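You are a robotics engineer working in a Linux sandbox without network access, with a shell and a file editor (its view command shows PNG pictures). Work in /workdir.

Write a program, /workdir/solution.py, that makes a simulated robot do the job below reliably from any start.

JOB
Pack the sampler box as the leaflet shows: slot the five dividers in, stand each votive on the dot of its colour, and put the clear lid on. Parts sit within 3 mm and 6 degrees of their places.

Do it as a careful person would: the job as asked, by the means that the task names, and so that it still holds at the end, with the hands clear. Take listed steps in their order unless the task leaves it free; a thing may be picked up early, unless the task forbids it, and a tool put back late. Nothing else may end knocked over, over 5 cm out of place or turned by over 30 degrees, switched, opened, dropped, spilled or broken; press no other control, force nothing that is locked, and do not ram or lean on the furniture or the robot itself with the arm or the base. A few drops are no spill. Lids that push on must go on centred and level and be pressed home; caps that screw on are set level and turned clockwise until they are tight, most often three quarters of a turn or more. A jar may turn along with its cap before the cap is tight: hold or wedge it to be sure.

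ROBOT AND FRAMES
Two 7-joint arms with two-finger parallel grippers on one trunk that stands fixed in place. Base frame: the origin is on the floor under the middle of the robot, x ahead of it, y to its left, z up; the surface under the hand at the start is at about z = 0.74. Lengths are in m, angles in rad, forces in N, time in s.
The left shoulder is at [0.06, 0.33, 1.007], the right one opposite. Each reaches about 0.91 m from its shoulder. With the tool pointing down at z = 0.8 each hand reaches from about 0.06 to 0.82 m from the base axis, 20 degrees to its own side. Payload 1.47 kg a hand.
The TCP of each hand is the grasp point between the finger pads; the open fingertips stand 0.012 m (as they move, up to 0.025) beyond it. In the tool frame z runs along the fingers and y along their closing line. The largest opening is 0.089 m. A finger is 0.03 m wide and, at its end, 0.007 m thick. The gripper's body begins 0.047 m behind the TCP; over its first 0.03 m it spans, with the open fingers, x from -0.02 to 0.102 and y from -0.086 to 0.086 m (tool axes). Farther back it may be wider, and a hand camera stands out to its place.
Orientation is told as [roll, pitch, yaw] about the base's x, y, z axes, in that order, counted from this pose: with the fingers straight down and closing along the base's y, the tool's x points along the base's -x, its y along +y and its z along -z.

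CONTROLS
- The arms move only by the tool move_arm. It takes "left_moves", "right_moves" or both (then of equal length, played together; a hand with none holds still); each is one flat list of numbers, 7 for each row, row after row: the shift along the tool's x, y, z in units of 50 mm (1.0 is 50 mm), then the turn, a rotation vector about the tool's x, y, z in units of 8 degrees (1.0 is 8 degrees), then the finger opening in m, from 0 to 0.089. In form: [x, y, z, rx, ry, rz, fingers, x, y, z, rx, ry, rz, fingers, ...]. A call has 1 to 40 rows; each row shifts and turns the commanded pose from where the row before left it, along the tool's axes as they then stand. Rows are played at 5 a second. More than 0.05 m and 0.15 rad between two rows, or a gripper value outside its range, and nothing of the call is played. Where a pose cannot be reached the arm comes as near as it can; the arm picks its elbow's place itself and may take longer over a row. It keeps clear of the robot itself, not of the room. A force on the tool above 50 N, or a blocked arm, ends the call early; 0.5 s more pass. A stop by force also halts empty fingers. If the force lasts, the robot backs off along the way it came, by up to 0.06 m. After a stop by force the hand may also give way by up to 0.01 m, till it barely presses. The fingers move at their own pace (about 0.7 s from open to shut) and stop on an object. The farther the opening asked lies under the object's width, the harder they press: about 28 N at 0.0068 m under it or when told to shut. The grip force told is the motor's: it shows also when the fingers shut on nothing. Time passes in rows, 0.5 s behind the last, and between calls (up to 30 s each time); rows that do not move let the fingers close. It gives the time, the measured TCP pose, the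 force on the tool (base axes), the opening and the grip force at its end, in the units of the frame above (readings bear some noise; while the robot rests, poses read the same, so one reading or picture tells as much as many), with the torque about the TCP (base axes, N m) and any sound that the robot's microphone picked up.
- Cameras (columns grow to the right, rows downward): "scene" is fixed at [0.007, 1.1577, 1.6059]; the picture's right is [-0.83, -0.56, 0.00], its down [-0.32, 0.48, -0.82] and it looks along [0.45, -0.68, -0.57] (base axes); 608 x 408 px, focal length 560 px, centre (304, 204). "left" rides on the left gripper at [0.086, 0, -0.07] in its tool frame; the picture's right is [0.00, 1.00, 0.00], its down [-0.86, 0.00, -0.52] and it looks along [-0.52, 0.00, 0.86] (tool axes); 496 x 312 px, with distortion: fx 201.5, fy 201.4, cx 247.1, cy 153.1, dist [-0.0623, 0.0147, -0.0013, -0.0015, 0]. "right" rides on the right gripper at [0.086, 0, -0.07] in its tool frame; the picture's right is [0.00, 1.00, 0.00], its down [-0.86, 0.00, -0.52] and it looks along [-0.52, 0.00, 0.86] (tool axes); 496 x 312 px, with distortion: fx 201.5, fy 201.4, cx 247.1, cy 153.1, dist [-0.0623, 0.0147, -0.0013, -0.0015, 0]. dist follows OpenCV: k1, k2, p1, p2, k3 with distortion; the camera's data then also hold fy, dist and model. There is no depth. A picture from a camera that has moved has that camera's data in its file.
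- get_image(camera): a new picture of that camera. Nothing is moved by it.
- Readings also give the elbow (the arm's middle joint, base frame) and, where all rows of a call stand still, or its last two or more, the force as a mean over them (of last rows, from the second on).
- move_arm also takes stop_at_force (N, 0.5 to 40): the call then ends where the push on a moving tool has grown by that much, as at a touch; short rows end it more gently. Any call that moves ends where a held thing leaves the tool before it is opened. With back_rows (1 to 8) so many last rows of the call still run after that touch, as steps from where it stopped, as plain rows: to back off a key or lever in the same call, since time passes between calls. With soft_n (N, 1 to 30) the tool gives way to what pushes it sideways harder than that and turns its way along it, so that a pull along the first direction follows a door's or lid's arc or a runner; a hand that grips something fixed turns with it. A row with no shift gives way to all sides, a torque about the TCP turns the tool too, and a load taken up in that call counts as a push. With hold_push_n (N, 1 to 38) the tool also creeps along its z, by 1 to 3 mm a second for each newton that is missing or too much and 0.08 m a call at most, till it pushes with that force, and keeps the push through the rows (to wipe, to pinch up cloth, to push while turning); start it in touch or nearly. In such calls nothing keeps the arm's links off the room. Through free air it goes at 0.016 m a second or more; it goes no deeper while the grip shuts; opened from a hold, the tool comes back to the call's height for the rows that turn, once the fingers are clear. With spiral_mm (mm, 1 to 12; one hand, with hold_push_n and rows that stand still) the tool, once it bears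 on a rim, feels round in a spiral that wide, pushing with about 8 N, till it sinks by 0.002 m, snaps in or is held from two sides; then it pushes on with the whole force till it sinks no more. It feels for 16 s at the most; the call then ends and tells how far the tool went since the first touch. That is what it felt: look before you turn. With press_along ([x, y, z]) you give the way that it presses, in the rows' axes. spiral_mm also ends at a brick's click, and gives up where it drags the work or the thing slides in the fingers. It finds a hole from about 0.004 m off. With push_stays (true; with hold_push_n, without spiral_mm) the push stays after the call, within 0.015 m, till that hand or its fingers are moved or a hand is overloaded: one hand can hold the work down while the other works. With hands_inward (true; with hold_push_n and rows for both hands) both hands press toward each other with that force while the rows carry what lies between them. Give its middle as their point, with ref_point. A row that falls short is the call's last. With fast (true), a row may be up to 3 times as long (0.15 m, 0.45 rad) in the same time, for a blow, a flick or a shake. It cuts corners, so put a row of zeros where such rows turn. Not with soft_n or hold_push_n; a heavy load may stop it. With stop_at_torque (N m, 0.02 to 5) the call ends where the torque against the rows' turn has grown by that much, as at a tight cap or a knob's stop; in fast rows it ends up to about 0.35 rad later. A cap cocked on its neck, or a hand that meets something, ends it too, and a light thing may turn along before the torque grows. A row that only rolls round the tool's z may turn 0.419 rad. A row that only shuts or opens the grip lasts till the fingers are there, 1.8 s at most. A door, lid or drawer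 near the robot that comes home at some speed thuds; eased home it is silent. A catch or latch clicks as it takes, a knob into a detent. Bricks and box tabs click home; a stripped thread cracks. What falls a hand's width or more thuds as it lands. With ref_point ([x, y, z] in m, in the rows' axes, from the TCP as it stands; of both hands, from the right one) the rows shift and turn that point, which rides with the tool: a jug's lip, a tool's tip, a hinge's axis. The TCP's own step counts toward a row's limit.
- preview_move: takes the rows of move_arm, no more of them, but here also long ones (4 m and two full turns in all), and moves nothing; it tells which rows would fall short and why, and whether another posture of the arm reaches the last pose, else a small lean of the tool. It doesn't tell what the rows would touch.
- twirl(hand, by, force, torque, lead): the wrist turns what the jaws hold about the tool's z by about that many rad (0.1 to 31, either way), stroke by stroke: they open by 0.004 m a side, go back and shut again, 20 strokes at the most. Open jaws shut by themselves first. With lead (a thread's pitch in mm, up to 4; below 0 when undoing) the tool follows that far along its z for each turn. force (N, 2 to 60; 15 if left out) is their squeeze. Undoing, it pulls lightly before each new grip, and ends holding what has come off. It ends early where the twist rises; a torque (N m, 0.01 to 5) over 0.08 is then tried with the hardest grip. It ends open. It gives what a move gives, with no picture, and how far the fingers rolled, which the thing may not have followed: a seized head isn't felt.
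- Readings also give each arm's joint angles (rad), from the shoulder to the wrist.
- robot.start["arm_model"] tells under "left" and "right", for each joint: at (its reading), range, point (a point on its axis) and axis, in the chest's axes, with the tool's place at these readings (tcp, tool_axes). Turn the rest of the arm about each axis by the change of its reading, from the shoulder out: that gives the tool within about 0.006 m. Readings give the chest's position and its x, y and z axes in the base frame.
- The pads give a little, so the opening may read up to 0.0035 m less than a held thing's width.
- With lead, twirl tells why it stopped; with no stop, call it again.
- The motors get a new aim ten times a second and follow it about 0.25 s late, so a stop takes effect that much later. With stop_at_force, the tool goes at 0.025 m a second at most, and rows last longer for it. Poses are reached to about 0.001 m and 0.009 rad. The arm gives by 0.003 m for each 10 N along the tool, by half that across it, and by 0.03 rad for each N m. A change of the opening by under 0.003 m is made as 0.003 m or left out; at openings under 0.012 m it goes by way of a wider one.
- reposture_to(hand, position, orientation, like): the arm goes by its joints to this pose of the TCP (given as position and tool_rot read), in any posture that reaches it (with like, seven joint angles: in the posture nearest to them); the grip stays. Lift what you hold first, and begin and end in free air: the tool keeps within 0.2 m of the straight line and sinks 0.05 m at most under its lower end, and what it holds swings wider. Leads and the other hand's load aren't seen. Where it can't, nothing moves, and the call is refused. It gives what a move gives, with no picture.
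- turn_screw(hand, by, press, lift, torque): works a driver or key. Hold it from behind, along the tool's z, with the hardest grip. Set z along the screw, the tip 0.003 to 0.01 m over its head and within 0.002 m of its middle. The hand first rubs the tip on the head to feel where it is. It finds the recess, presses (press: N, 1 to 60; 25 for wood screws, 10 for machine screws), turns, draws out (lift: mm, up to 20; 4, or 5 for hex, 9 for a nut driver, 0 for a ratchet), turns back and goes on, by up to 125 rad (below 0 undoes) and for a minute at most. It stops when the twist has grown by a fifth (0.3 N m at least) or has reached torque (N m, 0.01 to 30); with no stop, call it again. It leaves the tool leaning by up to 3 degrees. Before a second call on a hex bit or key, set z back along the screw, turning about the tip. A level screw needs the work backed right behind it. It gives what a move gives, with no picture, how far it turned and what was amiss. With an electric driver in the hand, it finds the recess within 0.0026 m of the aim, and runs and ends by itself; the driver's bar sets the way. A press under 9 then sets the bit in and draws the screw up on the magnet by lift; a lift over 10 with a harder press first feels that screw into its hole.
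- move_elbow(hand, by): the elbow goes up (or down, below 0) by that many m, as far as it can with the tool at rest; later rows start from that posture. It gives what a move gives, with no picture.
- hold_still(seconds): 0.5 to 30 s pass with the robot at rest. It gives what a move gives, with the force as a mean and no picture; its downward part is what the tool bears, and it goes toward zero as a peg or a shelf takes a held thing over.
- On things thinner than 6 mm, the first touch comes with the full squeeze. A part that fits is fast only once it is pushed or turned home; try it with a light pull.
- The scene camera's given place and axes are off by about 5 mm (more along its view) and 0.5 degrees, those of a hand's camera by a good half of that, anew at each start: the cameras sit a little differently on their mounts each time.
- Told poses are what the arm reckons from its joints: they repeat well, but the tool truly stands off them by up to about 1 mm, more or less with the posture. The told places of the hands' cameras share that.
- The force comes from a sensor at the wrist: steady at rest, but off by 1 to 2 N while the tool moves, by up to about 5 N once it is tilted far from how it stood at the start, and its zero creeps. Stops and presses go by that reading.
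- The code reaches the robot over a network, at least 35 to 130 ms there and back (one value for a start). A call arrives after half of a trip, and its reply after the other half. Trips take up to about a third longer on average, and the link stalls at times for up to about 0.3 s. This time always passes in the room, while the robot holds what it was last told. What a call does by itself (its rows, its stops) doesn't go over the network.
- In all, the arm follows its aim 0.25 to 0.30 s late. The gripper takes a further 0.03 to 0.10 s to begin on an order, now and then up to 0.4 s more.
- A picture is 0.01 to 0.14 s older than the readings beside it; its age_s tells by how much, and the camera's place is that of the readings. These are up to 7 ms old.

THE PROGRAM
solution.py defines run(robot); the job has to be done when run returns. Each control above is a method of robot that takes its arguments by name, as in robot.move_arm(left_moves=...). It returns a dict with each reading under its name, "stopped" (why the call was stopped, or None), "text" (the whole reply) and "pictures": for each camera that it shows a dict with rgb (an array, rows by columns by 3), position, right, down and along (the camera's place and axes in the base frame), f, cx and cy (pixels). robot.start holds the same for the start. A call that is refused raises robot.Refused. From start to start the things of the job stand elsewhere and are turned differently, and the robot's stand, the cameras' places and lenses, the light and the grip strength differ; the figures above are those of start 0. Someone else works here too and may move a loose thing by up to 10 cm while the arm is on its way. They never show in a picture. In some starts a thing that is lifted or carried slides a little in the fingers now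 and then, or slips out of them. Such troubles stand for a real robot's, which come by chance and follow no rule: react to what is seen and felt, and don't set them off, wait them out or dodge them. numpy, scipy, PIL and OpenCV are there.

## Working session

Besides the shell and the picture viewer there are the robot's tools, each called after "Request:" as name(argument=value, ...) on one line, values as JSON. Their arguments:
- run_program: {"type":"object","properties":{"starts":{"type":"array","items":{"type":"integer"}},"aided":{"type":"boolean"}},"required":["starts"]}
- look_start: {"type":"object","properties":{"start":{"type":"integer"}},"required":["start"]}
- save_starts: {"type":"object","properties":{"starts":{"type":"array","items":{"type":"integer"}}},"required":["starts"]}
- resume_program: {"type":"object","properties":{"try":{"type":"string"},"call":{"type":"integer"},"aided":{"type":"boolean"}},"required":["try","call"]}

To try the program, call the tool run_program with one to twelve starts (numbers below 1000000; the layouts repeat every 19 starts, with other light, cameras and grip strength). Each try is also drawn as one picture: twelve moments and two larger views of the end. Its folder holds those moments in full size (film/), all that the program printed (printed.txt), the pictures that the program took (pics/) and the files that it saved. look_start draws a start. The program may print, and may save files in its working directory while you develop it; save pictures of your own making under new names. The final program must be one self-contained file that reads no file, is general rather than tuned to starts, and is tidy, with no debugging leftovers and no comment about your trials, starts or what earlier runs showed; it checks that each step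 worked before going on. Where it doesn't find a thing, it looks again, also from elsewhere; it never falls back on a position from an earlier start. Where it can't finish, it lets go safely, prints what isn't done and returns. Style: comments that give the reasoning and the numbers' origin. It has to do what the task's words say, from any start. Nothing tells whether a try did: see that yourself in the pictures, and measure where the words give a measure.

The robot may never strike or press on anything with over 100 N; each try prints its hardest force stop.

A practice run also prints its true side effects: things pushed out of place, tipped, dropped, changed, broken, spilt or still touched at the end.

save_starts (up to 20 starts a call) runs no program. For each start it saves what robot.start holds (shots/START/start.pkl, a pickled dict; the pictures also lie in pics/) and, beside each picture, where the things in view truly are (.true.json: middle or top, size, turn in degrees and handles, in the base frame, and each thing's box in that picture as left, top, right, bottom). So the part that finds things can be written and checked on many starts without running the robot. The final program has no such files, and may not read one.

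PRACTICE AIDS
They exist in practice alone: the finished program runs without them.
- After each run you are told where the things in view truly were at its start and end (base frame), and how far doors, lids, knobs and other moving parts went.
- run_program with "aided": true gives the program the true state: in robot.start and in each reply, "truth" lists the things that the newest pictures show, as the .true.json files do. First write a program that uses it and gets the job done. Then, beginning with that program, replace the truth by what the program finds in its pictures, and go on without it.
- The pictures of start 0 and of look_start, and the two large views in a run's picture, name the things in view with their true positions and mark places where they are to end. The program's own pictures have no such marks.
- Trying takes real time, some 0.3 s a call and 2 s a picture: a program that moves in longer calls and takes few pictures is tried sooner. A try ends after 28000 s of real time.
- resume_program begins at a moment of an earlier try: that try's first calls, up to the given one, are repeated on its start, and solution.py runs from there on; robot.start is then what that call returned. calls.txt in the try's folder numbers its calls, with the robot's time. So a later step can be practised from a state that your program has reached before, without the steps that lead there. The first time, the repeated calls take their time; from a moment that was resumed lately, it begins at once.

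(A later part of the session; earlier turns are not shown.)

```bash
cd /workdir/dev; sed -n 1,420p parts/70_job.py
```

```text
# ------------------------------------------------------------------------- the job
def pinch(tilt, depth):
    """The place and the axis, in the tool's frame, of something round held between the pads.

    The pads' middle lies on the axis, depth under the top. The thing is tilted about
    the closing line; above 0 the camera is on the upper side.
    """
    axis = np.array([np.sin(tilt), 0.0, -np.cos(tilt)])
    return PADS + depth * axis, axis


def pinch_depth(tilt, reach):
    """The depth for pinch at which the fingers' lowest corner is reach under the top."""
    return reach - 0.009 * np.cos(tilt) - 0.015 * abs(np.sin(tilt))


def votive_hold(colour, tilt, depth, beyond=0.0):
    """A pinched votive in the tool's frame, its axis this far beyond the pads' middle."""
    top, axis = pinch(tilt, depth)
    return Votive(colour, top - axis * VOTIVE_HIGH / 2 + beyond * unit(UP - axis * axis[2]), axis)


def divider_load(length):
    """A divider held by its faces, in the middle.

    Tilted by 9 degrees, the camera stands 10 mm short of a short divider's end and sees
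    it as one sharp edge; of a long one it sees a notch from above.
    """
    top, axis = pinch(0.16, pinch_depth(0.16, 0.015))
    hold = Pose(top, axes_along(axis, (1.0, 0.0, 0.0)))
    return Load(hold, divider_hull(hold, length), FACE_WIDTHS)


def way_out(tool):
    """The direction nearest to straight up in which the open fingers pass what is between them."""
    return unit(UP - tool.R[:, 1] * tool.R[2, 1])


# A packed votive stands 22 mm above the dividers, so the fingers may cover 17 mm of it.
BOX_REACH = 0.017
# Between packed votives the fingers have room to open by 3 mm a side only.
NARROW, ROOMY = 2 * VOTIVE_RADIUS + 0.006, 2 * VOTIVE_RADIUS + 0.012
# A toppled votive is held 5 mm nearer to the tips, which keeps leaning fingers off the table.
TIP_HOLD = 0.005
EDGE_OPENING = DIVIDER_HIGH + 0.008        # for taking a fallen divider by its edges
FACE_WIDTHS, EDGE_WIDTHS = (0.0012, 0.005), (0.02, DIVIDER_HIGH + 0.004)      # as the fingers read them
MEETING = (0.42, 0.0, 0.90)       # where the hands meet: between the arms, over the bare table
HELD_DIVIDER = [0.001, 0.0003, 1e-6, 0.003, 0.01]         # its play between the pads: y, z, three turns
SLOTTED_DIVIDER = [0.001, 0.0004, 0.002, 1e-6, 0.02, 0.003]       # and in its grooves: x as well
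MOST_TRIES = 12                   # for one step; a toppled votive takes three without any trouble
MOST_TROUBLES = 3                 # with one grip
LEAST_GAP = 0.0018                # the arm reaches a pose to about 1 mm

# The giver's pose at the fallen divider; the taker's and the divider's where the hands meet.
Handover = collections.namedtuple("Handover", "giver grasp taker pinch_at meeting")


class Job(Scene):
    """The steps. Each may be begun anew after a Trouble, with or without a load in the hand."""

    def __init__(self, robot):
        super().__init__(robot)
        self.spots = []           # free places on the table, as seen for the votive in hand
        self.surveyed = False
        self.lid_home = None      # where the lid was first taken
        self.reviewed = False     # whether all votives have been measured since the box was last touched

    # ---- taking and letting go
    def close_on(self, arm, grasp, load, slack=0.003):
        """From just over the grasp: go down to within slack of it, shut the fingers, check the width."""
        arm.feel(grasp, 5)
        short_by = arm.pose.inverse() @ grasp.p
        if np.linalg.norm(short_by) > slack:
            raise Trouble("the fingers met something on the way down")
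        opening = arm.opening
        if not load.widths[0] < arm.grip(0.0) < load.widths[1]:
            arm.grip(opening)
            raise Trouble("the fingers did not find the part")
        load.hold = load.hold.shifted(short_by * [1, 0, 1])       # the fingers centre it along y
        arm.load, load.taken_at = load, arm.aim

    def take(self, arm, grasp, load, clear_at, slack=0.003):
        out = way_out(grasp)
        arm.move(grasp.shifted(out * clear_at))
        self.close_on(arm, grasp, load, slack)
        arm.move(grasp.shifted(out * (clear_at + 0.015)), step=0.012)
        arm.check_load()

    def let_go(self, arm, opening, rise):
        arm.grip(opening)
        arm.load = None
        arm.move(arm.aim.shifted(way_out(arm.aim) * rise), step=0.02)

    def put_back(self):
        """Set the load down where it was taken."""
        arm = self.use(self.carrier)
        load, out = arm.load, way_out(arm.load.taken_at)
        self.travel(arm, load.taken_at.shifted(0.045 * out))
        arm.feel(load.taken_at.shifted(-0.003 * out), 4)
        self.let_go(arm, load.widths[1] + 0.004, 0.06)

    def recover(self):
        """See whether the load is still there, and back out upward."""
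        arm = self.working
        if arm.load and arm.grip(0.0) < arm.load.widths[0]:
            if self.lid_in_hand:      # what has slipped out is first sought under the hand
                self.lid = (arm.pose @ arm.load.hold).at_height(BOARD + LID_HIGH)
            elif isinstance(arm.load.hold, Votive):
                colour, place = arm.load.hold.colour, np.r_[arm.pose.p[:2], BOARD + VOTIVE_HIGH / 2]
                if not self.votive_near(colour, place, 0.04):
                    self.votives.append(Votive(colour, place))
            else:
                self.dividers = []
            arm.load = None
            D('LOST', P(arm.pose))
        if arm.load:
            arm.load.troubles += 1
        out = way_out(arm.aim)
        arm.move(arm.aim.shifted(out * (arm.lifted(arm.aim).p[2] - arm.aim.p[2]) / out[2]), step=0.015)

    # ---- the dividers
    def take_divider(self, divider, length):
        load = divider_load(length)

        def grasp_at(pose):
            return min((pose @ Pose(R=turn_z(half)) @ load.hold.inverse() for half in (0, np.pi)),
                       key=lambda tool: abs(arm.twist(tool) + 0.3))

        arm = self.use(self.nearer_arms(divider.p)[0])
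        arm.opening = 0.007       # leaves 2 mm to the divider, and as much to the lid beside the rack
        self.travel(arm, grasp_at(divider).shifted(0.05 * UP) @ Pose([(length - SHORT) / 2, 0.0, 0.0]))
        self.dividers = [item for item in self.dividers if item[0] is not divider]
        divider, fit = measure_divider(arm.look(), divider, length, [0.003, 0.003, 1e-4, 1e-6, 1e-6, 0.03])
        D('rack', P(divider), F(fit))
        if fit.support < 0.8:
            self.dividers = []
            raise Trouble("the divider is no longer where it was")
        self.take(arm, grasp_at(divider), load, 0.045, 0.005)     # a fallen one may lie beside it

    def plan_handover(self, divider, length):
        """How to take this fallen divider by its edges and hand it over: a Handover.

        The hands form a V, each leaning by 45 degrees from its own side. They are 65 mm
        apart along the divider, which leaves 25 mm between their bodies.
        """
        room = Room(self.obstacles(), 0.0, EDGE_OPENING)          # the tips may touch the ground
        along, hold = divider.R[:, 0], divider_load(length).hold
        down, plans = -unit(UP - along * along[2]), []
        for (giver, taker), x, camera, yaw in itertools.product(
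                itertools.permutations(self.arms), np.linspace(-1, 1, 26) * (length / 2 - 0.006),
                (-1, 1), (0.0, -0.8, 0.8)):
            middle = divider @ [x, 0.0, -DIVIDER_HIGH / 2]
            depth = np.max((divider_hull(divider, length) - middle) @ down) + 0.003
            grasp = Pose(middle + (depth - tip_reach(EDGE_OPENING)) * down, axes_along(down, camera * along))
            side = np.sign(giver.shoulder[1])
            meeting = Pose(MEETING, turn_z(yaw) @ axes_along(unit(np.array([0, -side, 1])), (side, 0, 0)))
            off_middle = np.sign(x) * min(abs(x) - 0.065, 0.0)
            pinch_at = taker.handier(meeting @ Pose([off_middle, 0, 0]), hold) @ hold.inverse()
            offer = meeting @ divider.inverse() @ grasp
            if giver.reaches(grasp) and giver.reaches(offer) and taker.reaches(pinch_at):
                gap = room.gap(grasp)
                if gap > -0.003:      # the blocks round the fingers' links are that generous
                    merit = min(gap, 0.005) - 0.02 * abs(abs(x) - 0.065) - 0.002 * abs(yaw)
                    plans.append((merit, Handover(giver, grasp, taker, pinch_at, meeting)))
        if not plans:
            raise Trouble("the fallen divider can't be taken where it lies")
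        return max(plans, key=lambda plan: plan[0])[1]

    def stand_divider(self, length):
        """A flat divider's faces can't be pinched, so one hand holds it up for the other."""
        self.find_lid()           # it stands close to the rack
        divider = self.find_fallen_divider(length)
        giver, grasp, taker, pinch_at, meeting = self.plan_handover(divider, length)
        D('handover', giver.side, P(grasp), P(meeting), P(pinch_at))
        by_edges, by_faces = (Load(hold, divider_hull(hold, length), widths) for hold, widths in
                              ((grasp.inverse() @ divider, EDGE_WIDTHS), (pinch_at.inverse() @ meeting, FACE_WIDTHS)))
        by_edges.troubles = by_faces.troubles = MOST_TROUBLES     # neither grip will do for the box
        places = (taker.handier(flat_pose(*spot[:2], np.pi / 2, TABLE + DIVIDER_HIGH), by_faces.hold)
                  for spot in self.bare_spots(giver, -0.05, length - 0.04))
        place = next((place for place in places if taker.reaches(place @ by_faces.hold.inverse())), None)
        if not place:
            raise Trouble("there is no place to stand the divider")
        self.use(giver).opening = EDGE_OPENING
        self.travel(giver, grasp.shifted(0.06 * UP))
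        self.take(giver, grasp, by_edges, 0.04, 0.0055)
        offer = meeting @ by_edges.hold.inverse()
        # It is carried level, since its far end would dip if the hand leaned while it turns.
        self.travel(giver, Pose(offer.p, turn_between(offer.R[:, 2], -UP) @ offer.R))
        giver.move(offer)
        giver.check_load()
        self.working, taker.opening = taker, 0.02
        self.travel(taker, pinch_at.shifted(0.04 * way_out(pinch_at)))
        self.close_on(taker, pinch_at, by_faces)
        by_faces.taken_at = place @ by_faces.hold.inverse()
        self.dividers.append((place, length))
        self.working = giver
        self.let_go(giver, EDGE_OPENING + 0.01, 0.06)
        self.put_back()

    def insert_divider(self, index):
        arm, length = self.use(self.carrier), SLOTS[index][2]
        hold = arm.load.hold

        def slot():
            return arm.handier(slot_pose(self.box, index), hold)

        self.travel(arm, (slot() @ hold.inverse()).shifted(UP * (DIVIDER_HIGH + 0.014)))
        for look in range(6):
            arm.check_load()
            view = arm.look()
            # A long divider shows only a notch, which tells its place less surely than the
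            # rack's picture did; it is gone by after a jam.
            if length == SHORT or arm.load.troubles:
                held, _ = measure_divider(view, view.tool @ arm.load.hold, length, [0.001, *HELD_DIVIDER])
            else:
                held, _ = fit_divider([view], view.tool @ arm.load.hold, length, [1e-6, *HELD_DIVIDER])
            hold = view.tool.inverse() @ held
            self.find_box(view, [divider_hull(held, length)])
            ends = slot().inverse() @ (held @ np.array([[-length / 2, 0, 0], [length / 2, 0, 0]]))
            D('held', P(hold), F(_), 'rel', P(slot().inverse() @ held))
            # The grooves' funnels catch 1.3 mm to either side, and less lengthwise.
            if look and abs(ends[:, 0].mean()) < 0.0006 and np.abs(ends[:, 1]).max() < 0.0009:
                break
            arm.move((slot() @ hold.inverse()).shifted(UP * (DIVIDER_HIGH + 0.007)))
        seat = slot() @ hold.inverse()
        for _ in range(2):        # a funnel that has to nudge the box ends the first push
            touched = arm.feel(arm.aim.at_height(seat.p[2] - 0.006), 6, 0.003) or arm.force[2] > 3
            arm.check_load()
            proud = arm.pose.p[2] - seat.p[2]
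            D('inserted', P(slot().inverse() @ arm.pose @ hold), arm.reading[arm.side + '_force'], arm.reading[arm.side + '_wrist_torque'])
            if proud < 0.020:
                break
        if 0.008 < proud < 0.020:     # with one end caught it has tipped in the fingers: take it anew
            arm.load.troubles += MOST_TROUBLES
        if not touched or proud > 0.008:
            raise Trouble("the divider did not go home")
        self.let_go(arm, 0.016, 0.05)

    def check_divider(self, index):
        """Seen from the side, a divider that stands proud or askew misses its model."""
        length = SLOTS[index][2]
        pose = slot = slot_pose(self.box, index)
        for view in self.side_views(slot, 0.2, 1.0):
            self.find_box(view, [divider_hull(slot, length)])
            slot = slot_pose(self.box, index)
            pose, fit = max((fit_divider([view], slot.shifted(rise * UP), length, SLOTTED_DIVIDER)
                             for rise in (0.0, 0.006)), key=lambda pair: pair[1].count)
            D('seat', P(slot.inverse() @ pose), F(fit))
            if fit.support > 0.6 and np.linalg.norm(pose.p - slot.p) < 0.0025:
                self.slotted.add(index)
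                return
        self.dividers.append((pose, length))
        raise Trouble("the divider does not sit in its slot")

    def slot_divider(self, index):
        length = SLOTS[index][2]
        if not self.carrier:
            divider = self.find_divider(length)
            if not divider:
                return self.stand_divider(length)
            self.take_divider(divider, length)
        self.insert_divider(index)
        self.check_divider(index)

    # ---- the votives
    def best_pose(self, arm, hold, votive, room):
        """(gap, pose): the roomiest pose in reach at which the held votive is this one."""
        best, in_tool = (-np.inf, -np.inf, None), hold.frame.inverse()
        for spin in np.radians(np.arange(0, 360, 3)):
            tool = votive.frame @ Pose(R=turn_z(spin)) @ in_tool
            if tool.R[2, 2] > -0.3 or abs(tool.R[2, 1]) > 0.5:
                continue
            if arm.reaches(tool) and arm.reaches(tool.shifted(0.085 * way_out(tool))):
                gap = room.gap(tool)
                turning = np.linalg.norm(arm.aim.step_to(tool)[3:]) + abs(arm.twist(tool))
                merit = min(gap, 0.007) - 0.0002 * turning - 0.004 * abs(tool.R[2, 1])
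                best = max(best, (merit, gap, tool), key=lambda item: item[0])
        return best[1:]

    def on_dot(self, index):
        return Votive(CELLS[index][1], cell_point(self.box, index, FLOOR + VOTIVE_HIGH / 2))

    def opening_for(self, votive):
        return NARROW if self.in_box(votive.middle) else ROOMY

    def room_at(self, votive, opening):
        """The boards are not mapped, so only a place that was seen bare counts as lower than they."""
        bare = any(np.linalg.norm((votive.middle - spot)[:2]) < 0.015 for spot in self.bare)
        return Room(self.obstacles(but=votive), TABLE if bare else BOARD, opening)

    def set_down_poses(self, arm, hold, lying):
        """(votive, tool) for setting the held votive down on the bare table."""
        axes, height = (ring(12), FOOT_RADIUS) if lying else ([UP], VOTIVE_HIGH / 2)
        for spot, axis in itertools.product(self.spots, axes):
            votive = Votive(hold.colour, spot + height * UP, axis)
            gap, tool = self.best_pose(arm, hold, votive, self.room_at(votive, ROOMY))
            if gap > 0.004 and (not lying or self.can_stand(votive)):
                yield votive, tool

    def can_stand(self, votive):
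        """Whether this lying votive could be taken with a lean of 30 degrees and stood with one of 60."""
        hold = votive_hold(votive.colour, np.radians(60), 0.012, TIP_HOLD)
        return any(self.best_pose(arm, hold, votive, self.room_at(votive, ROOMY))[0] > 0.004
                   and next(self.set_down_poses(arm, hold, False), None) for arm in self.arms)

    def plan_direct(self, votive, index):
        """(arm, hold) for a grasp that also fits in the cell, or None."""
        at_start = self.room_at(votive, self.opening_for(votive))
        in_box = Room(self.obstacles(but=votive), BOARD, NARROW)
        plans = []
        for tilt, arm in itertools.product(np.radians([0, 10, 20, -10]), self.arms):
            hold = votive_hold(votive.colour, tilt, pinch_depth(tilt, BOX_REACH))
            gap = self.best_pose(arm, hold, votive, at_start)[0]
            if gap > LEAST_GAP:
                gap = min(gap, self.best_pose(arm, hold, self.on_dot(index), in_box)[0])
            if gap > LEAST_GAP:   # room comes first, then a plain grasp, then keeping to one arm
                merit = min(gap, 0.0035) - 0.002 * abs(tilt) + 0.0006 * (arm is self.working)
                plans.append((merit, arm, hold))
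        return max(plans, key=lambda plan: plan[0])[1:] if plans else None

    def plan_aside(self, votive):
        """(arm, hold) for a grasp with which the votive can be stood, or else laid, on the table."""
        at_start = self.room_at(votive, self.opening_for(votive))
        plans = []
        depths = [0.010] if votive.upright else [0.022, 0.012, 0.034, 0.043]
        for arm, tilt, depth in itertools.product(self.arms, np.radians(np.arange(-40, 150, 10)), depths):
            hold = votive_hold(votive.colour, tilt, depth, 0.0 if votive.upright else TIP_HOLD)
            gap = self.best_pose(arm, hold, votive, at_start)[0]
            if gap > LEAST_GAP:   # the left arm has no wall beside it
                plans.append((min(gap, 0.006) - 0.002 * abs(tilt) + 0.002 * (arm is self.left), arm, hold))
        plans.sort(key=lambda plan: -plan[0])
        if plans and not self.spots:
            self.spots = self.bare_spots(self.nearer_arms(votive.middle)[0])
        for lying, (_, arm, hold) in itertools.product((False, True), plans):
            if next(self.set_down_poses(arm, hold, lying), None):
                return arm, hold
        return None

    def choose_votive(self, index):
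        """(votive, arm, hold): a votive for this cell, or else one that stands in its way."""
        colour = CELLS[index][1]
        first = self.find_votive(colour, self.on_dot(index).middle)
        near = sorted(self.votives, key=lambda votive: np.linalg.norm(votive.middle - first.middle))
        for seen in ([votive for votive in near if votive.colour == colour]
                     + [votive for votive in near[:4] if votive.colour != colour]):
            votive = self.votive_near(seen.colour, seen.middle, 0.02)     # each look renews the list
            if votive and not votive.sure:
                votive = self.inspect(votive)
            if not votive:
                continue
            plan = self.plan_direct(votive, index) if votive.colour == colour else None
            if plan := plan or self.plan_aside(votive):
                return self.votive_near(votive.colour, votive.middle, 0.02) or votive, *plan
        raise Trouble(f"the {colour} votive can't be taken where it is")

    def take_votive(self, index):
        self.spots = []
        votive, arm, hold = self.choose_votive(index)
        self.use(arm).opening = self.opening_for(votive)
        gap, grasp = self.best_pose(arm, hold, votive, self.room_at(votive, arm.opening))
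        D('plan', arm.side, V(votive), 'hold', V(hold), 'gap %.1f' % (gap * 1e3))
        if not grasp:
            raise Trouble("the votive is out of reach")
        self.travel(arm, grasp.shifted(0.085 * way_out(grasp)))
        view = arm.look()
        self.note_votives(view, Chart(votive.middle - 0.14, votive.middle + 0.14, 0.0025))
        votive = self.votive_near(votive.colour, votive.middle, 0.008)
        if not (votive and votive.sure):
            raise Trouble("the votive is no longer where it was")
        votive.sure = False       # if the grasp fails, it has to be looked at anew
        seen = votive
        # One picture tells the height to about 2 mm, which is enough to tell what it stands on.
        rise = min([FLOOR] if self.in_box(votive.middle) else [TABLE, BOARD],
                   key=lambda z: abs(z - votive.foot[2])) - votive.foot[2]
        D('near', V(votive), 'rise %.1f' % (rise * 1e3))
        if votive.upright and abs(rise) < 0.003:
            clear = in_front(view, votive, self.votives + self.packed())
            fitted, _ = fit_votive([clear], votive.shifted(rise * UP), KNOWN_LEVEL, 0.003)
            votive = Votive(votive.colour, fitted.middle)
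        gap, grasp = self.best_pose(arm, hold, votive, self.room_at(seen, arm.opening))
        if gap < LEAST_GAP / 2:
            raise Trouble("there is no longer room round the votive")
        self.travel(arm, grasp.shifted(0.085 * way_out(grasp)))
        self.take(arm, grasp, Load(hold, hold.hull(), (0.031, 0.041)), 0.045)
        self.votives.remove(seen)

    def see_held_votive(self, arm):
        """A picture, and the votive in the tool's frame. Its depth hardly shows in the picture."""
        arm.check_load()
        view = arm.look()
        as_taken = arm.load.hold.moved(view.tool)
        held, fit = fit_votive([view], as_taken, KNOWN_LEVEL, 0.005)
        D('held', V(held.moved(view.tool.inverse())), F(fit))
        if fit.support < 0.65:    # it may have slid or turned between the pads
            slid, better = fit_votive([view], as_taken, [0.004, 0.004, 0.003, 0.15, 0.15], 0.008)
            D('slid', V(slid.moved(view.tool.inverse())), F(better))
            if better.support > fit.support + 0.2:
                held = slid
            elif fit.support < 0.4:
                held = as_taken
        return view, held.moved(view.tool.inverse())

    def lower(self, arm, tool):
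        """Set the load down, with the tool at about this pose."""
        arm.feel(tool.shifted(-0.004 * UP), 4)
        arm.check_load()
        D('lowered', P(tool.inverse() @ arm.pose), arm.reading[arm.side + '_force'])
        if arm.pose.p[2] - tool.p[2] > 0.012:
            raise Trouble("the votive met something on the way down")

    def set_votive_in(self, index):
        """True if the held votive could be stood in its cell."""
        arm = self.use(self.carrier)
        hold = arm.load.hold
        for look in range(3):
            gap, tool = self.best_pose(arm, hold, self.on_dot(index), Room(self.obstacles(), BOARD, NARROW))
            D('place gap %.1f' % (gap * 1e3))
            if gap < LEAST_GAP * 0.7:
                return False
            self.travel(arm, tool.shifted(UP * (OVER_ALL - FLOOR)))
```

```bash
cd /workdir/dev; sed -n 420,621p parts/70_job.py
```

```text
            self.travel(arm, tool.shifted(UP * (OVER_ALL - FLOOR)))
            if look < 2:
                view, hold = self.see_held_votive(arm)
                self.find_box(view, [hold.moved(view.tool).hull()])
        self.lower(arm, tool)
        self.let_go(arm, NARROW, 0.085)
        self.votives.append(self.on_dot(index))
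        view = arm.look()
        self.find_box(view)
        self.check_votive([view], index, self.votives.pop(), 0.0018)
        return True

    def set_votive_aside(self):
        arm = self.use(self.carrier)
        self.spots = self.spots or self.bare_spots(arm)
        standing, lying = (self.set_down_poses(arm, arm.load.hold, lying) for lying in (False, True))
        votive, tool = next(itertools.chain(standing, lying), (None, None))
        if not votive:
            raise Trouble("there is no place to set the votive down")
        D('aside', V(votive))
        self.travel(arm, arm.lifted(tool))
        _, hold = self.see_held_votive(arm)
        tool = self.best_pose(arm, hold, votive, self.room_at(votive, ROOMY))[1] or tool
        self.travel(arm, tool.shifted(0.03 * UP))
        self.lower(arm, tool)
        self.let_go(arm, ROOMY, 0.06)
        self.votives.append(votive)

    def check_votive(self, views, index, guess, tolerance):
        """Count the cell as filled if its votive stands on the dot, else the votive as loose."""
        self.filled.pop(index, None)
        votive, fit = fit_top([in_front(view, guess, self.votives) for view in views], guess)
        off = np.linalg.norm(votive.middle - self.on_dot(index).middle)
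        D('check', index, V(votive.moved(self.box.inverse())), F(fit), 'off %.1f' % (off * 1e3))
        votive.sure = fit.support > 0.55
        if votive.sure and off < tolerance:
            self.filled[index] = votive.moved(self.box.inverse())
        else:
            self.votives.append(votive)

    def review_box(self):
        """Measure all packed votives again, from two sides."""
        views, hidden = [], [knob_hull(self.lid)] if self.closed else []
        for view in self.close_views(self.box @ (FLOOR * UP), 0.25, (-1.2, 1.2)):
            self.find_box(view, hidden)
            views.append(view.without(hidden))
        if not views:
            raise Trouble("the box is out of the arm's reach")
        for index, votive in list(self.filled.items()):
            self.check_votive(views, index, votive.moved(self.box), 0.0028 if self.closed else 0.0023)
        self.reviewed = True

    def stand_votive(self, index):
        """A far or toppled votive is first set down on the table, and then taken anew."""
        self.reviewed = False
        if not self.carrier:
            self.take_votive(index)
        if self.carrier.load.hold.colour != CELLS[index][1] or not self.set_votive_in(index):
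            self.set_votive_aside()

    # ---- the lid
    def take_lid(self):
        self.find_lid()
        self.lid_home = self.lid_home or self.lid
        room = Room(self.obstacles(but=self.lid), BOARD, 0.04)
        plans = []
        tilts, spins = np.radians([0, 8, 16, 24]), np.radians(np.arange(0, 360, 10))
        for arm, tilt, spin in itertools.product(self.arms, tilts, spins):
            top, axis = pinch(tilt, pinch_depth(tilt, 0.019))
            hold = Pose(top - KNOB_HIGH * axis, axes_along(axis) @ turn_z(spin))
            grasp, seat = self.lid @ hold.inverse(), self.lid_seat(arm, hold) @ hold.inverse()
            if all(arm.reaches(pose) and arm.reaches(pose.shifted(0.08 * UP)) and room.gap(pose) > 0.003
                   for pose in (grasp, seat)):
                cost = 10 * tilt + abs(np.cos(spin)) + 0.3 * (abs(arm.twist(grasp)) + abs(arm.twist(seat)))
                plans.append((cost, arm, hold))
        if not plans:
            raise Trouble("the lid is out of reach")
        _, arm, hold = min(plans, key=lambda plan: plan[0])
        self.use(arm).opening = 0.04
        self.travel(arm, (self.lid @ hold.inverse()).shifted(0.07 * UP))
        lid, fit = fit_lid([arm.look()], self.lid, [0.003, 0.003, 0.0005, 1e-6, 1e-6, 0.02], (4, 3, 2))
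        D('lid before', P(lid), F(fit), 'hold', P(hold))
        if fit.support < 0.45:
            raise Trouble("the lid is no longer where it was")
        self.closed = False
        self.take(arm, lid @ hold.inverse(), Load(hold, lid_hull(hold), (0.018, 0.028), LID_HAZE), 0.03)

    def lid_seat(self, arm, hold):
        return arm.handier(self.box @ Pose((LEDGE + LID_HIGH) * UP), hold)

    def put_lid_on(self):
        if not self.carrier:
            self.take_lid()
            if self.in_box(self.lid.p, 0.1) and self.lid.p[2] > LEDGE + LID_HIGH - 0.005:
                self.reviewed = False     # it lay on the box, so it may have struck the votives
                return
        arm = self.use(self.carrier)
        hold = arm.load.hold
        self.travel(arm, (self.lid_seat(arm, hold) @ hold.inverse()).shifted(UP * (OVER_ALL - LEDGE)))
        for look in range(7):
            arm.check_load()
            view = arm.look()
            held, fit = fit_held_lid(view, arm.load.hold)
            hold = view.tool.inverse() @ held
            self.find_box(view, [knob_hull(held)])
            seat = self.lid_seat(arm, hold)
            corners = lid_hull(seat.inverse() @ held) - lid_hull(Pose())
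            D('held lid', P(hold), F(fit), 'rel', P(seat.inverse() @ held))
            if look and np.abs(corners[::2, :2]).max() < 0.0008:
                break
            arm.move((seat @ hold.inverse()).shifted(UP * (RIM - LEDGE + 0.005)), step=0.012)
        tool = seat @ hold.inverse()
        arm.feel(arm.aim.at_height(tool.p[2] - 0.012), 10, 0.003)
        arm.check_load()
        D('lid down', P(tool.inverse() @ arm.pose), arm.reading[arm.side + '_force'], arm.reading[arm.side + '_wrist_torque'])
        if not -0.004 < arm.pose.p[2] - tool.p[2] < 0.005:
            raise Trouble("the lid did not go down over the rim")
        self.lid = seat
        self.let_go(arm, 0.04, 0.07)
        view = arm.look(LID_HAZE)
        self.find_box(view, [knob_hull(seat)])
        lid, fit = fit_lid([view], seat, [0.002, 0.002, 0.002, 0.02, 0.02, 0.02])
        D('lid on', P(self.lid_seat(arm, hold).inverse() @ lid), F(fit))
        if fit.support < 0.4 or np.abs(lid_hull(lid) - lid_hull(self.lid_seat(arm, hold))).max() > 0.005:
            raise Trouble("the lid does not sit on the box")
        self.closed, self.reviewed = True, False

    def take_lid_off(self):
        if not self.carrier:
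            self.take_lid()
        arm = self.carrier
        self.lid = arm.handier(self.lid_home, arm.load.hold)
        arm.load.taken_at = self.lid @ arm.load.hold.inverse()
        self.put_back()

    # ---- all in order
    def survey(self):
        for view in itertools.islice(self.wide_views([self.left]), 3):
            self.note_votives(view, Chart(*WHOLE_TABLE, 0.0025))
        self.surveyed = True

    def next_step(self):
        """The leaflet's first step that is still open, as (what it does, method, arguments)."""
        if self.carrier and self.carrier.load.troubles >= MOST_TROUBLES:
            return "put a part back to take it anew", self.put_back, []
        for arm in self.arms:
            if arm.mount is TOLD_MOUNT:
                return f"measure the {arm.side} camera", self.calibrate, [arm]
            if not self.surveyed:
                return "look for the votives", self.survey, []
        for index in sorted(set(range(len(SLOTS))) - self.slotted):
            return f"slot in divider {index + 1}", self.slot_divider, [index]
        empty = sorted(set(range(len(CELLS))) - set(self.filled))
        if self.lid_in_hand and not self.reviewed or self.closed and empty:
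            return "take the lid off again", self.take_lid_off, []
        if empty:
            index = empty[0]
            return f"stand votive {index + 1} ({CELLS[index][1]}) on its dot", self.stand_votive, [index]
        if not self.reviewed:
            return "check the packed box", self.review_box, []
        return None if self.closed else ("put the lid on", self.put_lid_on, [])

    def work(self):
        """Take step after step. Gives the step that could not be done, if any."""
        for arm in self.arms:
            with contextlib.suppress(Trouble):
                arm.reposture(self.parking(arm))
        tries = collections.Counter()
        while step := self.next_step():
            name, method, arguments = step
            tries[name] += 1
            if tries[name] > MOST_TRIES:
                return name
            try:
                method(*arguments)
            except Trouble as trouble:
                print(f"{name}: {trouble}")
                with contextlib.suppress(Trouble):    # the next try begins by rising as well
                    self.recover()
        return None

    def leave(self):
        """Put back what is still held, and take the hands away."""
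        for _ in range(MOST_TROUBLES):
            try:
                if self.carrier:
                    self.put_back()
                return self.park(self.working or self.left)
            except Trouble as trouble:
                print(f"take the hands away: {trouble}")


def run(robot):
    job = Job(robot)
    failed = job.work()
    job.leave()
    if failed:
        print(f"Not finished: could not {failed}. Dividers in: {len(job.slotted)} of {len(SLOTS)}; "
              f"votives on their dots: {len(job.filled)} of {len(CELLS)}; "
              f"lid {'on' if job.closed else 'not on'}.")
    else:
        print("The box is packed and closed.")
```

```bash
cd /workdir/dev; cat parts/60_scene.py
```

```text
# ------------------------------------------------------------ what is where: the scene
# Where to aim a wide view (x, y, twist) when something is sought. Together they cover
# the table from two or three sides; the first three show where the votives are laid out.
STATIONS = {"left": [(0.62, 0.22, 1.57), (0.62, 0.33, 0.0), (0.62, 0.40, -1.57), (0.42, 0.25, 0.0),
                     (0.45, 0.05, 1.0), (0.80, 0.50, 0.0), (0.45, 0.55, -1.0)],
            "right": [(0.58, -0.03, 1.57), (0.62, -0.27, -1.57), (0.62, -0.30, 0.0), (0.42, -0.15, 0.0),
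                      (0.62, -0.30, 1.57), (0.45, -0.30, 0.0)]}
WHOLE_TABLE = ([0.22, -0.62], [1.0, 0.76])


class Scene:
    """Keeps track of the things on the table, and moves the arms about among them."""

    def __init__(self, robot):
        self.left, self.right = self.arms = [
            Arm(robot, side, table_tint(robot.start["pictures"][side]), self.lane) for side in ("left", "right")]
        self.working = None       # the arm that is not parked
        self.box = self.lid = self.leaflet = None
        self.dividers = []        # (pose, length) of those not yet in the box
        self.votives = []         # those not yet on their dots
        self.bare = []            # places where the table's own top has been seen
        self.slotted = set()
        self.closed = False
        self.filled = {}          # cell index: its votive, in the box's frame

    @property
    def carrier(self):
        return next((arm for arm in self.arms if arm.load), None)

    @property
    def lid_in_hand(self):
        return bool(self.carrier and self.carrier.load.haze)

    # ---- getting about
    def obstacles(self, but=None):
        clouds = [votive.cloud() for votive in self.votives + self.packed() if votive is not but]
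        clouds += [block_cloud(pose, [-length / 2, -0.002, -DIVIDER_HIGH], [length / 2, 0.002, 0.0])
                   for pose, length in self.dividers if pose is not but]
        if self.box:
            clouds.append(block_cloud(self.box, [*-BASE_HALF, TABLE], [*BASE_HALF, RIM]))
        if self.lid and self.lid is not but and not self.lid_in_hand:
            clouds.append(block_cloud(self.lid, [*-BASE_HALF, -LID_HIGH], [*BASE_HALF, 0.0]))
        if self.leaflet:
            clouds.append(leaflet_cloud(self.leaflet))
        return np.concatenate([np.zeros((0, 3)), *clouds])

    def packed(self):
        return [votive.moved(self.box) for votive in self.filled.values()]

    def parking_y(self, arm):
        """The right hand stays 0.33 m from the box's middle, so that the left has room at every cell."""
        return 0.58 if arm is self.left else min(self.box.p[1] if self.box else 0.0, 0.0) - 0.33

    def parking(self, arm):
        """The right arm parks with its upper arm upright, which keeps the elbow off the wall."""
        x, twist = (0.28, -0.8) if arm is self.left else (0.50, 0.0)
        return arm.posed([x, self.parking_y(arm), 1.02], twist)

    def lane(self, arm):
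        """A hand, which reaches 0.104 m from its axis, keeps off the parked one and the wall.

        The wall stands 0.62 m from where the box is laid out; 0.1 m are allowed for a moved box.
        """
        if arm is self.left:
            return self.parking_y(self.right) + 0.22, np.inf
        return min(self.box.p[1] - 0.41 if self.box else 0.0, -0.35), self.parking_y(self.left) - 0.22

    def park(self, arm):
        goal = self.parking(arm)
        with contextlib.suppress(FellShort):
            self.travel(arm, goal)
        arm.reposture(goal)

    def use(self, arm):
        """Only one arm is over the table at a time."""
        other = self.right if arm is self.left else self.left
        if other is self.working or abs(other.aim.p[1]) < abs(self.parking_y(other)) - 0.01:
            self.park(other)
        elif abs(arm.joints[2]) > 0.9 and not arm.load:       # the elbow has drifted
            self.park(arm)
        self.working = arm
        return arm

    def turning_place(self, arm, pose):
        """Where the hand may turn and go across: well short of the leaflet, and upright.

        A leaning tool would fold the arm on the way, so it is first swung in under the wrist.
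        """
        upright = arm.lifted(arm.posed(pose.p - WRIST_BACK * pose.R[:, 2] * [1, 1, 0], arm.twist(pose)))
        if pose.R[2, 2] > -0.85 and arm.reaches(upright):
            pose = upright
        limit = self.leaflet.p[0] - 0.12 if self.leaflet else np.inf
        return pose.shifted([min(limit - pose.p[0], 0.0), 0, 0])

    def travel(self, arm, goal):
        """Up, across and down to the goal."""
        across, turning = (goal.p - arm.aim.p)[:2], arm.aim.step_to(goal)[3:]
        if np.linalg.norm(across) < 0.015 and np.linalg.norm(turning) < 0.15:
            return arm.move(goal)
        ends = [arm.lifted(arm.aim), arm.lifted(goal)]
        arm.move(ends[0], *(self.turning_place(arm, pose) for pose in ends), ends[1], goal)

    def view_of(self, arm, target, distance, twist):
        """A picture of the target from about this side, or None if the arm can't get there."""
        if not arm.load:
            arm.opening = WIDE_OPEN
        room = Room(self.obstacles(), BOARD, arm.opening)
        for change in (0.0, 0.4, -0.4, 0.8, -0.8):
            pose = arm.viewpoint(np.array(target, float), distance, twist + change)
            if pose and room.gap(arm.lifted(pose)) >= Room.PLENTY:
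                with contextlib.suppress(FellShort):      # a picture from nearby does as well
                    self.travel(self.use(arm), arm.lifted(pose))
                return arm.look(LID_HAZE * self.closed)
        return None

    def nearer_arms(self, point):
        return sorted(self.arms, key=lambda arm: np.linalg.norm(point - arm.shoulder))

    def close_views(self, target, distance, twists):
        """Pictures of the target from these sides, one at a time."""
        arms = self.nearer_arms(target)
        arm = self.working if self.working and self.working.reaches(self.working.posed(target)) else arms[0]
        return filter(None, (self.view_of(arm, target, distance, twist) for twist in twists))

    def wide_views(self, arms):
        """Pictures from all stations of these arms, one at a time."""
        for arm in arms:
            yield from filter(None, (self.view_of(arm, [x, y, TABLE], 0.37, twist)
                                     for x, y, twist in STATIONS[arm.side]))

    # ---- the box
    def calibrate(self, arm):
        """Find the empty box, and measure the camera's mount on it from four sides."""
        views = list(itertools.islice(self.wide_views([arm]), 1))
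        self.box = next(map(search_box, views), None) or self.box or self.seek_box()
        for twist, distance in ((2.0, 0.24), (0.7, 0.26), (-0.7, 0.20), (-1.9, 0.24)):
            views += filter(None, [self.view_of(arm, self.box @ (FLOOR * UP), distance, twist)])
        for guess in filter(None, map(search_box, views[::-1])):
            mount, box, fit = fit_mount(views, TOLD_MOUNT, guess)
            D('mount', arm.side, np.round(fit.x[3:] * 1e3, 1), P(box), F(fit))
            if fit.support > 0.85 and len(views) > 3:
                arm.mount, self.box = mount, box
                self.leaflet = self.leaflet or find_leaflet(views)
                return
        self.box = None
        raise Trouble("the pictures of the box don't agree")

    def see_box(self, view, hidden=(), guess=None):
        """Measure the box in this view, which the hulls hidden partly cover. True if it shows."""
        guess = guess or self.box
        cover = [votive.hull() for votive in self.votives] + [*hidden]
        box, fit = fit_box(view.without(cover), guess, self.filled, self.slotted)
        D('box', P(box), F(fit))
        if fit.support < 0.6 or fit.count < 25:
            return False
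        self.box = box
        return True

    def seek_box(self):
        for view in self.wide_views([self.working] + [arm for arm in self.arms if arm is not self.working]):
            box = search_box(view, self.filled)
            if box and self.box and abs(wrap(box.yaw - self.box.yaw)) > np.pi / 2 and not self.filled:
                box = box @ Pose(R=turn_z(np.pi))
            if box and self.see_box(view, guess=box):
                return self.box
        raise Trouble("the box is nowhere to be seen")

    def find_box(self, view, hidden=()):
        """Measure the box, which may have been moved since it was last seen."""
        before = self.box
        if not self.see_box(view, hidden):
            box = search_box(view.without(hidden), self.filled)
            if box and abs(wrap(box.yaw - before.yaw)) > np.pi / 2:
                box = box @ Pose(R=turn_z(np.pi))
            if not (box and self.see_box(view, hidden, box)):
                self.seek_box()
                raise Trouble("the box had to be sought")
        if np.linalg.norm(self.box.p - before.p) > 0.008:
            raise Trouble("the box has been moved")

    def in_box(self, point, margin=0.0):
        return self.box and np.all(np.abs(self.box.inverse() @ point)[:2] < BASE_HALF + margin)

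    # ---- the dividers and the lid
    def loose_dividers(self, view, near):
        """The hints of standing dividers in this view, but for those that are slotted in."""
        slots = [slot_pose(self.box, index).inverse() for index in self.slotted]
        return [(pose, length) for pose, length in search_dividers(view, near)
                if not (self.in_box(pose.p) and any(abs((slot @ pose.p)[1]) < 0.008 for slot in slots))]

    def note_dividers(self, near):
        """One picture along the rack's slots tells the dividers' places, one across them their heights."""
        views = list(self.close_views(near, 0.28, (-1.57, 0.0)))
        self.dividers = []
        for view in views:
            for hint, length in self.loose_dividers(view, near):
                pose, fit = fit_standing_divider(views, view.camera.p, hint, length)
                D('divider', length, P(pose), F(fit))
                if fit.support > 0.75 and all(abs((old.inverse() @ pose.p)[1]) > 0.004 for old, _ in self.dividers):
                    self.dividers.append((pose, length))

    def find_divider(self, length):
        """A standing loose divider of this length, or None.

        First comes one that is stuck in the box, then one that stands higher than the
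        others, then the farthest from the lid.
        """
        search = self.wide_views([self.right, self.left])
        while not any(size == length for _, size in self.dividers):
            wide = next(search, None)
            if wide is None:
                return None
            if hints := self.loose_dividers(wide, wide.on_level(wide.centre, BOARD)):
                self.note_dividers(np.median([pose.p for pose, _ in hints], axis=0))
        return min((pose for pose, size in self.dividers if size == length),
                   key=lambda pose: (not self.in_box(pose.p), pose.p[0] - 20 * pose.p[2]))

    def side_views(self, divider, distance, apart):
        """Pictures of a divider: one from square across it, one from this angle farther round."""
        across = wrap(self.working.twist(Pose(divider.p, divider.R @ TOOL_DOWN)) + np.pi / 2, np.pi)
        return self.close_views(divider.p, distance, (across, across - np.sign(across) * apart))

    def find_fallen_divider(self, length):
        standing = [divider_hull(*item) for item in self.dividers]
        for wide in self.wide_views([self.right, self.left]):
            for strip, seen in face_hints(wide, Chart(*WHOLE_TABLE, 0.002), BOARD + RAIL_HIGH):
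                if not (self.is_free_place(strip.p) or self.in_box(strip.p)):
                    continue
                views = [view.without(standing) for view in self.side_views(strip, 0.25, 2.4)]
                divider, fit = fit_fallen_divider(views or [wide], strip, seen, length)
                D('fallen', P(strip), round(seen, 3), P(divider), F(fit))
                if fit.support > 0.8 and fit.count > 60:          # one picture has 56 points
                    return divider
        raise Trouble("no divider of the next length is to be seen")

    def measure_lid(self, head):
        """Look at the knob from two sides, and from more if the lid's outline is not clear."""
        looks = []
        for view in self.close_views(head - HEAD_HEIGHT * UP, 0.21, (-1.3, 1.3, 0.0, -2.2)):
            looks.append((view, knob_hints(view, Chart(head - 0.13, head + 0.13, 0.002), head[2])[:3]))
            views, hints = zip(*looks[-2:])
            points = [point for point, miss in (crossing(views, pair) for pair in itertools.product(*hints))
                      if len(views) == 2 and miss < 0.006 and 0.05 < point[2] - TABLE < 0.16]
            # A lid that has fallen may lie askew on the rack or on the box.
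            for most_tilt, point in itertools.product((0.0, np.radians(24)), points[:2]):
                lid, fit = search_lid(views, point, most_tilt)
                D('lid', P(lid), F(fit))
                if fit.support > 0.5:
                    return lid
        return None

    def find_lid(self):
        def hints():
            if self.lid:
                yield self.lid @ (HEAD_HEIGHT * UP)
            for view in self.wide_views([self.right, self.left]):
                places = knob_hints(view, Chart(*WHOLE_TABLE, 0.002), BOARD + LID_HIGH + HEAD_HEIGHT)
                yield from [place for place in places if self.is_free_place(place)][:2]

        self.lid = next(filter(None, map(self.measure_lid, hints())), None)
        if not self.lid:
            raise Trouble("the lid is nowhere to be seen")

    # ---- the votives
    def is_free_place(self, point):
        """Neither in the box nor on the leaflet, both of which bear coloured prints."""
        behind, across, _ = self.leaflet.inverse() @ point if self.leaflet else (-1, 0, 0)
        return not self.in_box(point) and not (behind > 0.01 and abs(across) < LEAFLET_WIDE / 2)

    def note_votives(self, view, chart, missing=None):
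        """Bring the list of loose votives up to date in the part of the table that is charted.

        A votive of the missing colour may have fallen, so weaker signs of it are followed up.
        """
        def may_be_loose(hint):
            if hint.colour == missing and self.in_box(hint.middle):
                return not nearest_votive(self.packed(), missing, hint.middle, 0.03)
            return self.is_free_place(hint.middle)

        hints = list(filter(may_be_loose, votive_hints(view, chart, missing == "white")))
        kept = []
        for votive in self.votives + hints:
            if any(np.linalg.norm((votive.middle - other.middle)[:2]) < 0.028 for other in kept):
                continue
            clear = in_front(view, votive, self.votives + hints + self.packed())
            if not chart.holds(votive.middle) or np.mean(clear.sees(clear.project(votive.hull()))) < 0.6:
                kept.append(votive)
                continue
            hinted = nearest_votive(hints, votive.colour, votive.middle, 0.02)
            fitted, fit = fit_votive([clear], votive, STANDING if votive.upright else KNOWN_TILT)
            fitted.sure = fit.support > 0.72 and np.linalg.norm(view.camera.p - fitted.middle) < 0.28
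            D('votive', V(fitted), F(fit), 'hinted' * bool(hinted), 'old' * (votive in self.votives))
            if fit.support > 0.55 and (fitted.sure or not votive.sure):
                kept.append(fitted)
            elif hinted or fit.support > 0.55:
                votive.sure &= fit.support > 0.4
                kept.append(votive)
        self.votives = kept

    def votive_near(self, colour, place, within):
        return nearest_votive(self.votives, colour, place, within)

    def inspect(self, votive):
        """Look closely at a votive; if it doesn't stand, from more sides. None if it is none."""
        views = []
        for view in self.close_views(votive.middle, 0.19, (0.0, -1.2, 1.2)):
            self.note_votives(view, Chart(votive.middle - 0.14, votive.middle + 0.14, 0.0025))
            votive = self.votive_near(votive.colour, votive.middle, 0.03) or votive
            if votive.sure and votive.upright:
                return votive
            views.append(in_front(view, votive, self.votives + self.packed()))
        self.votives = [other for other in self.votives if other is not votive]
        if views:
            votive, fit = fit_any_votive(views, votive)
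            D('inspected', V(votive), F(fit))
            if fit.support > 0.55:
                votive.sure = True        # a toppled votive may have given more than one hint
                self.votives = [other for other in self.votives
                                if np.linalg.norm(other.middle - votive.middle) > 0.028] + [votive]
                return votive
        return None

    def find_votive(self, colour, goal):
        """A votive of this colour that has been seen closely; the one nearest to the goal."""
        search = ((view, missing) for missing in (None, colour) for view in self.wide_views(self.arms))
        for _ in range(60):
            votive = self.votive_near(colour, goal, np.inf)
            if votive and votive.sure:
                return votive
            if votive:
                self.inspect(votive)
                continue
            view, missing = next(search, (None, None))
            if view is None:
                break
            self.note_votives(view, Chart(*WHOLE_TABLE, 0.0025), missing)
        raise Trouble(f"no {colour} votive is to be seen")

    def bare_spots(self, arm, y=0.14, length=0.0):
        """Places on the bare table before the box and the boards, bare for this length along y."""
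        middle = np.array([0.40, y, TABLE])
        view = self.view_of(arm, middle, 0.33, 0.0)
        if view is None:
            return []
        chart = Chart(middle - [0.09, 0.2, 0], middle + [0.15, 0.26, 0], 0.0025)
        self.note_votives(view, chart)
        pixels = view.project(chart.points(TABLE))
        grey = view.sees(pixels) & (view.sample(view.saturation, pixels) < 0.2)
        grey &= view.sample(view.value, pixels) > 0.2
        room = ndimage.distance_transform_edt(np.pad(grey, 1))[1:-1, 1:-1] * chart.step
        room = ndimage.minimum_filter1d(room, round(length / chart.step) + 1)
        spots = chart.points(TABLE)[::12, ::12][room[::12, ::12] > 0.04]
        cloud = self.obstacles()[:, :2]
        gaps = [np.hypot(*np.maximum(np.abs(cloud - spot[:2]) - [0, length / 2], 0).T).min(initial=0.1)
                for spot in spots]
        order = np.argsort([0.2 * np.linalg.norm(spot - middle) - gap for spot, gap in zip(spots, gaps)])
        chosen = []
        for i in order:
            if gaps[i] > 0.045 and all(np.linalg.norm(spots[i] - other) > 0.055 for other in chosen):
                chosen.append(spots[i])
        self.bare += chosen
        return chosen[:8]
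```

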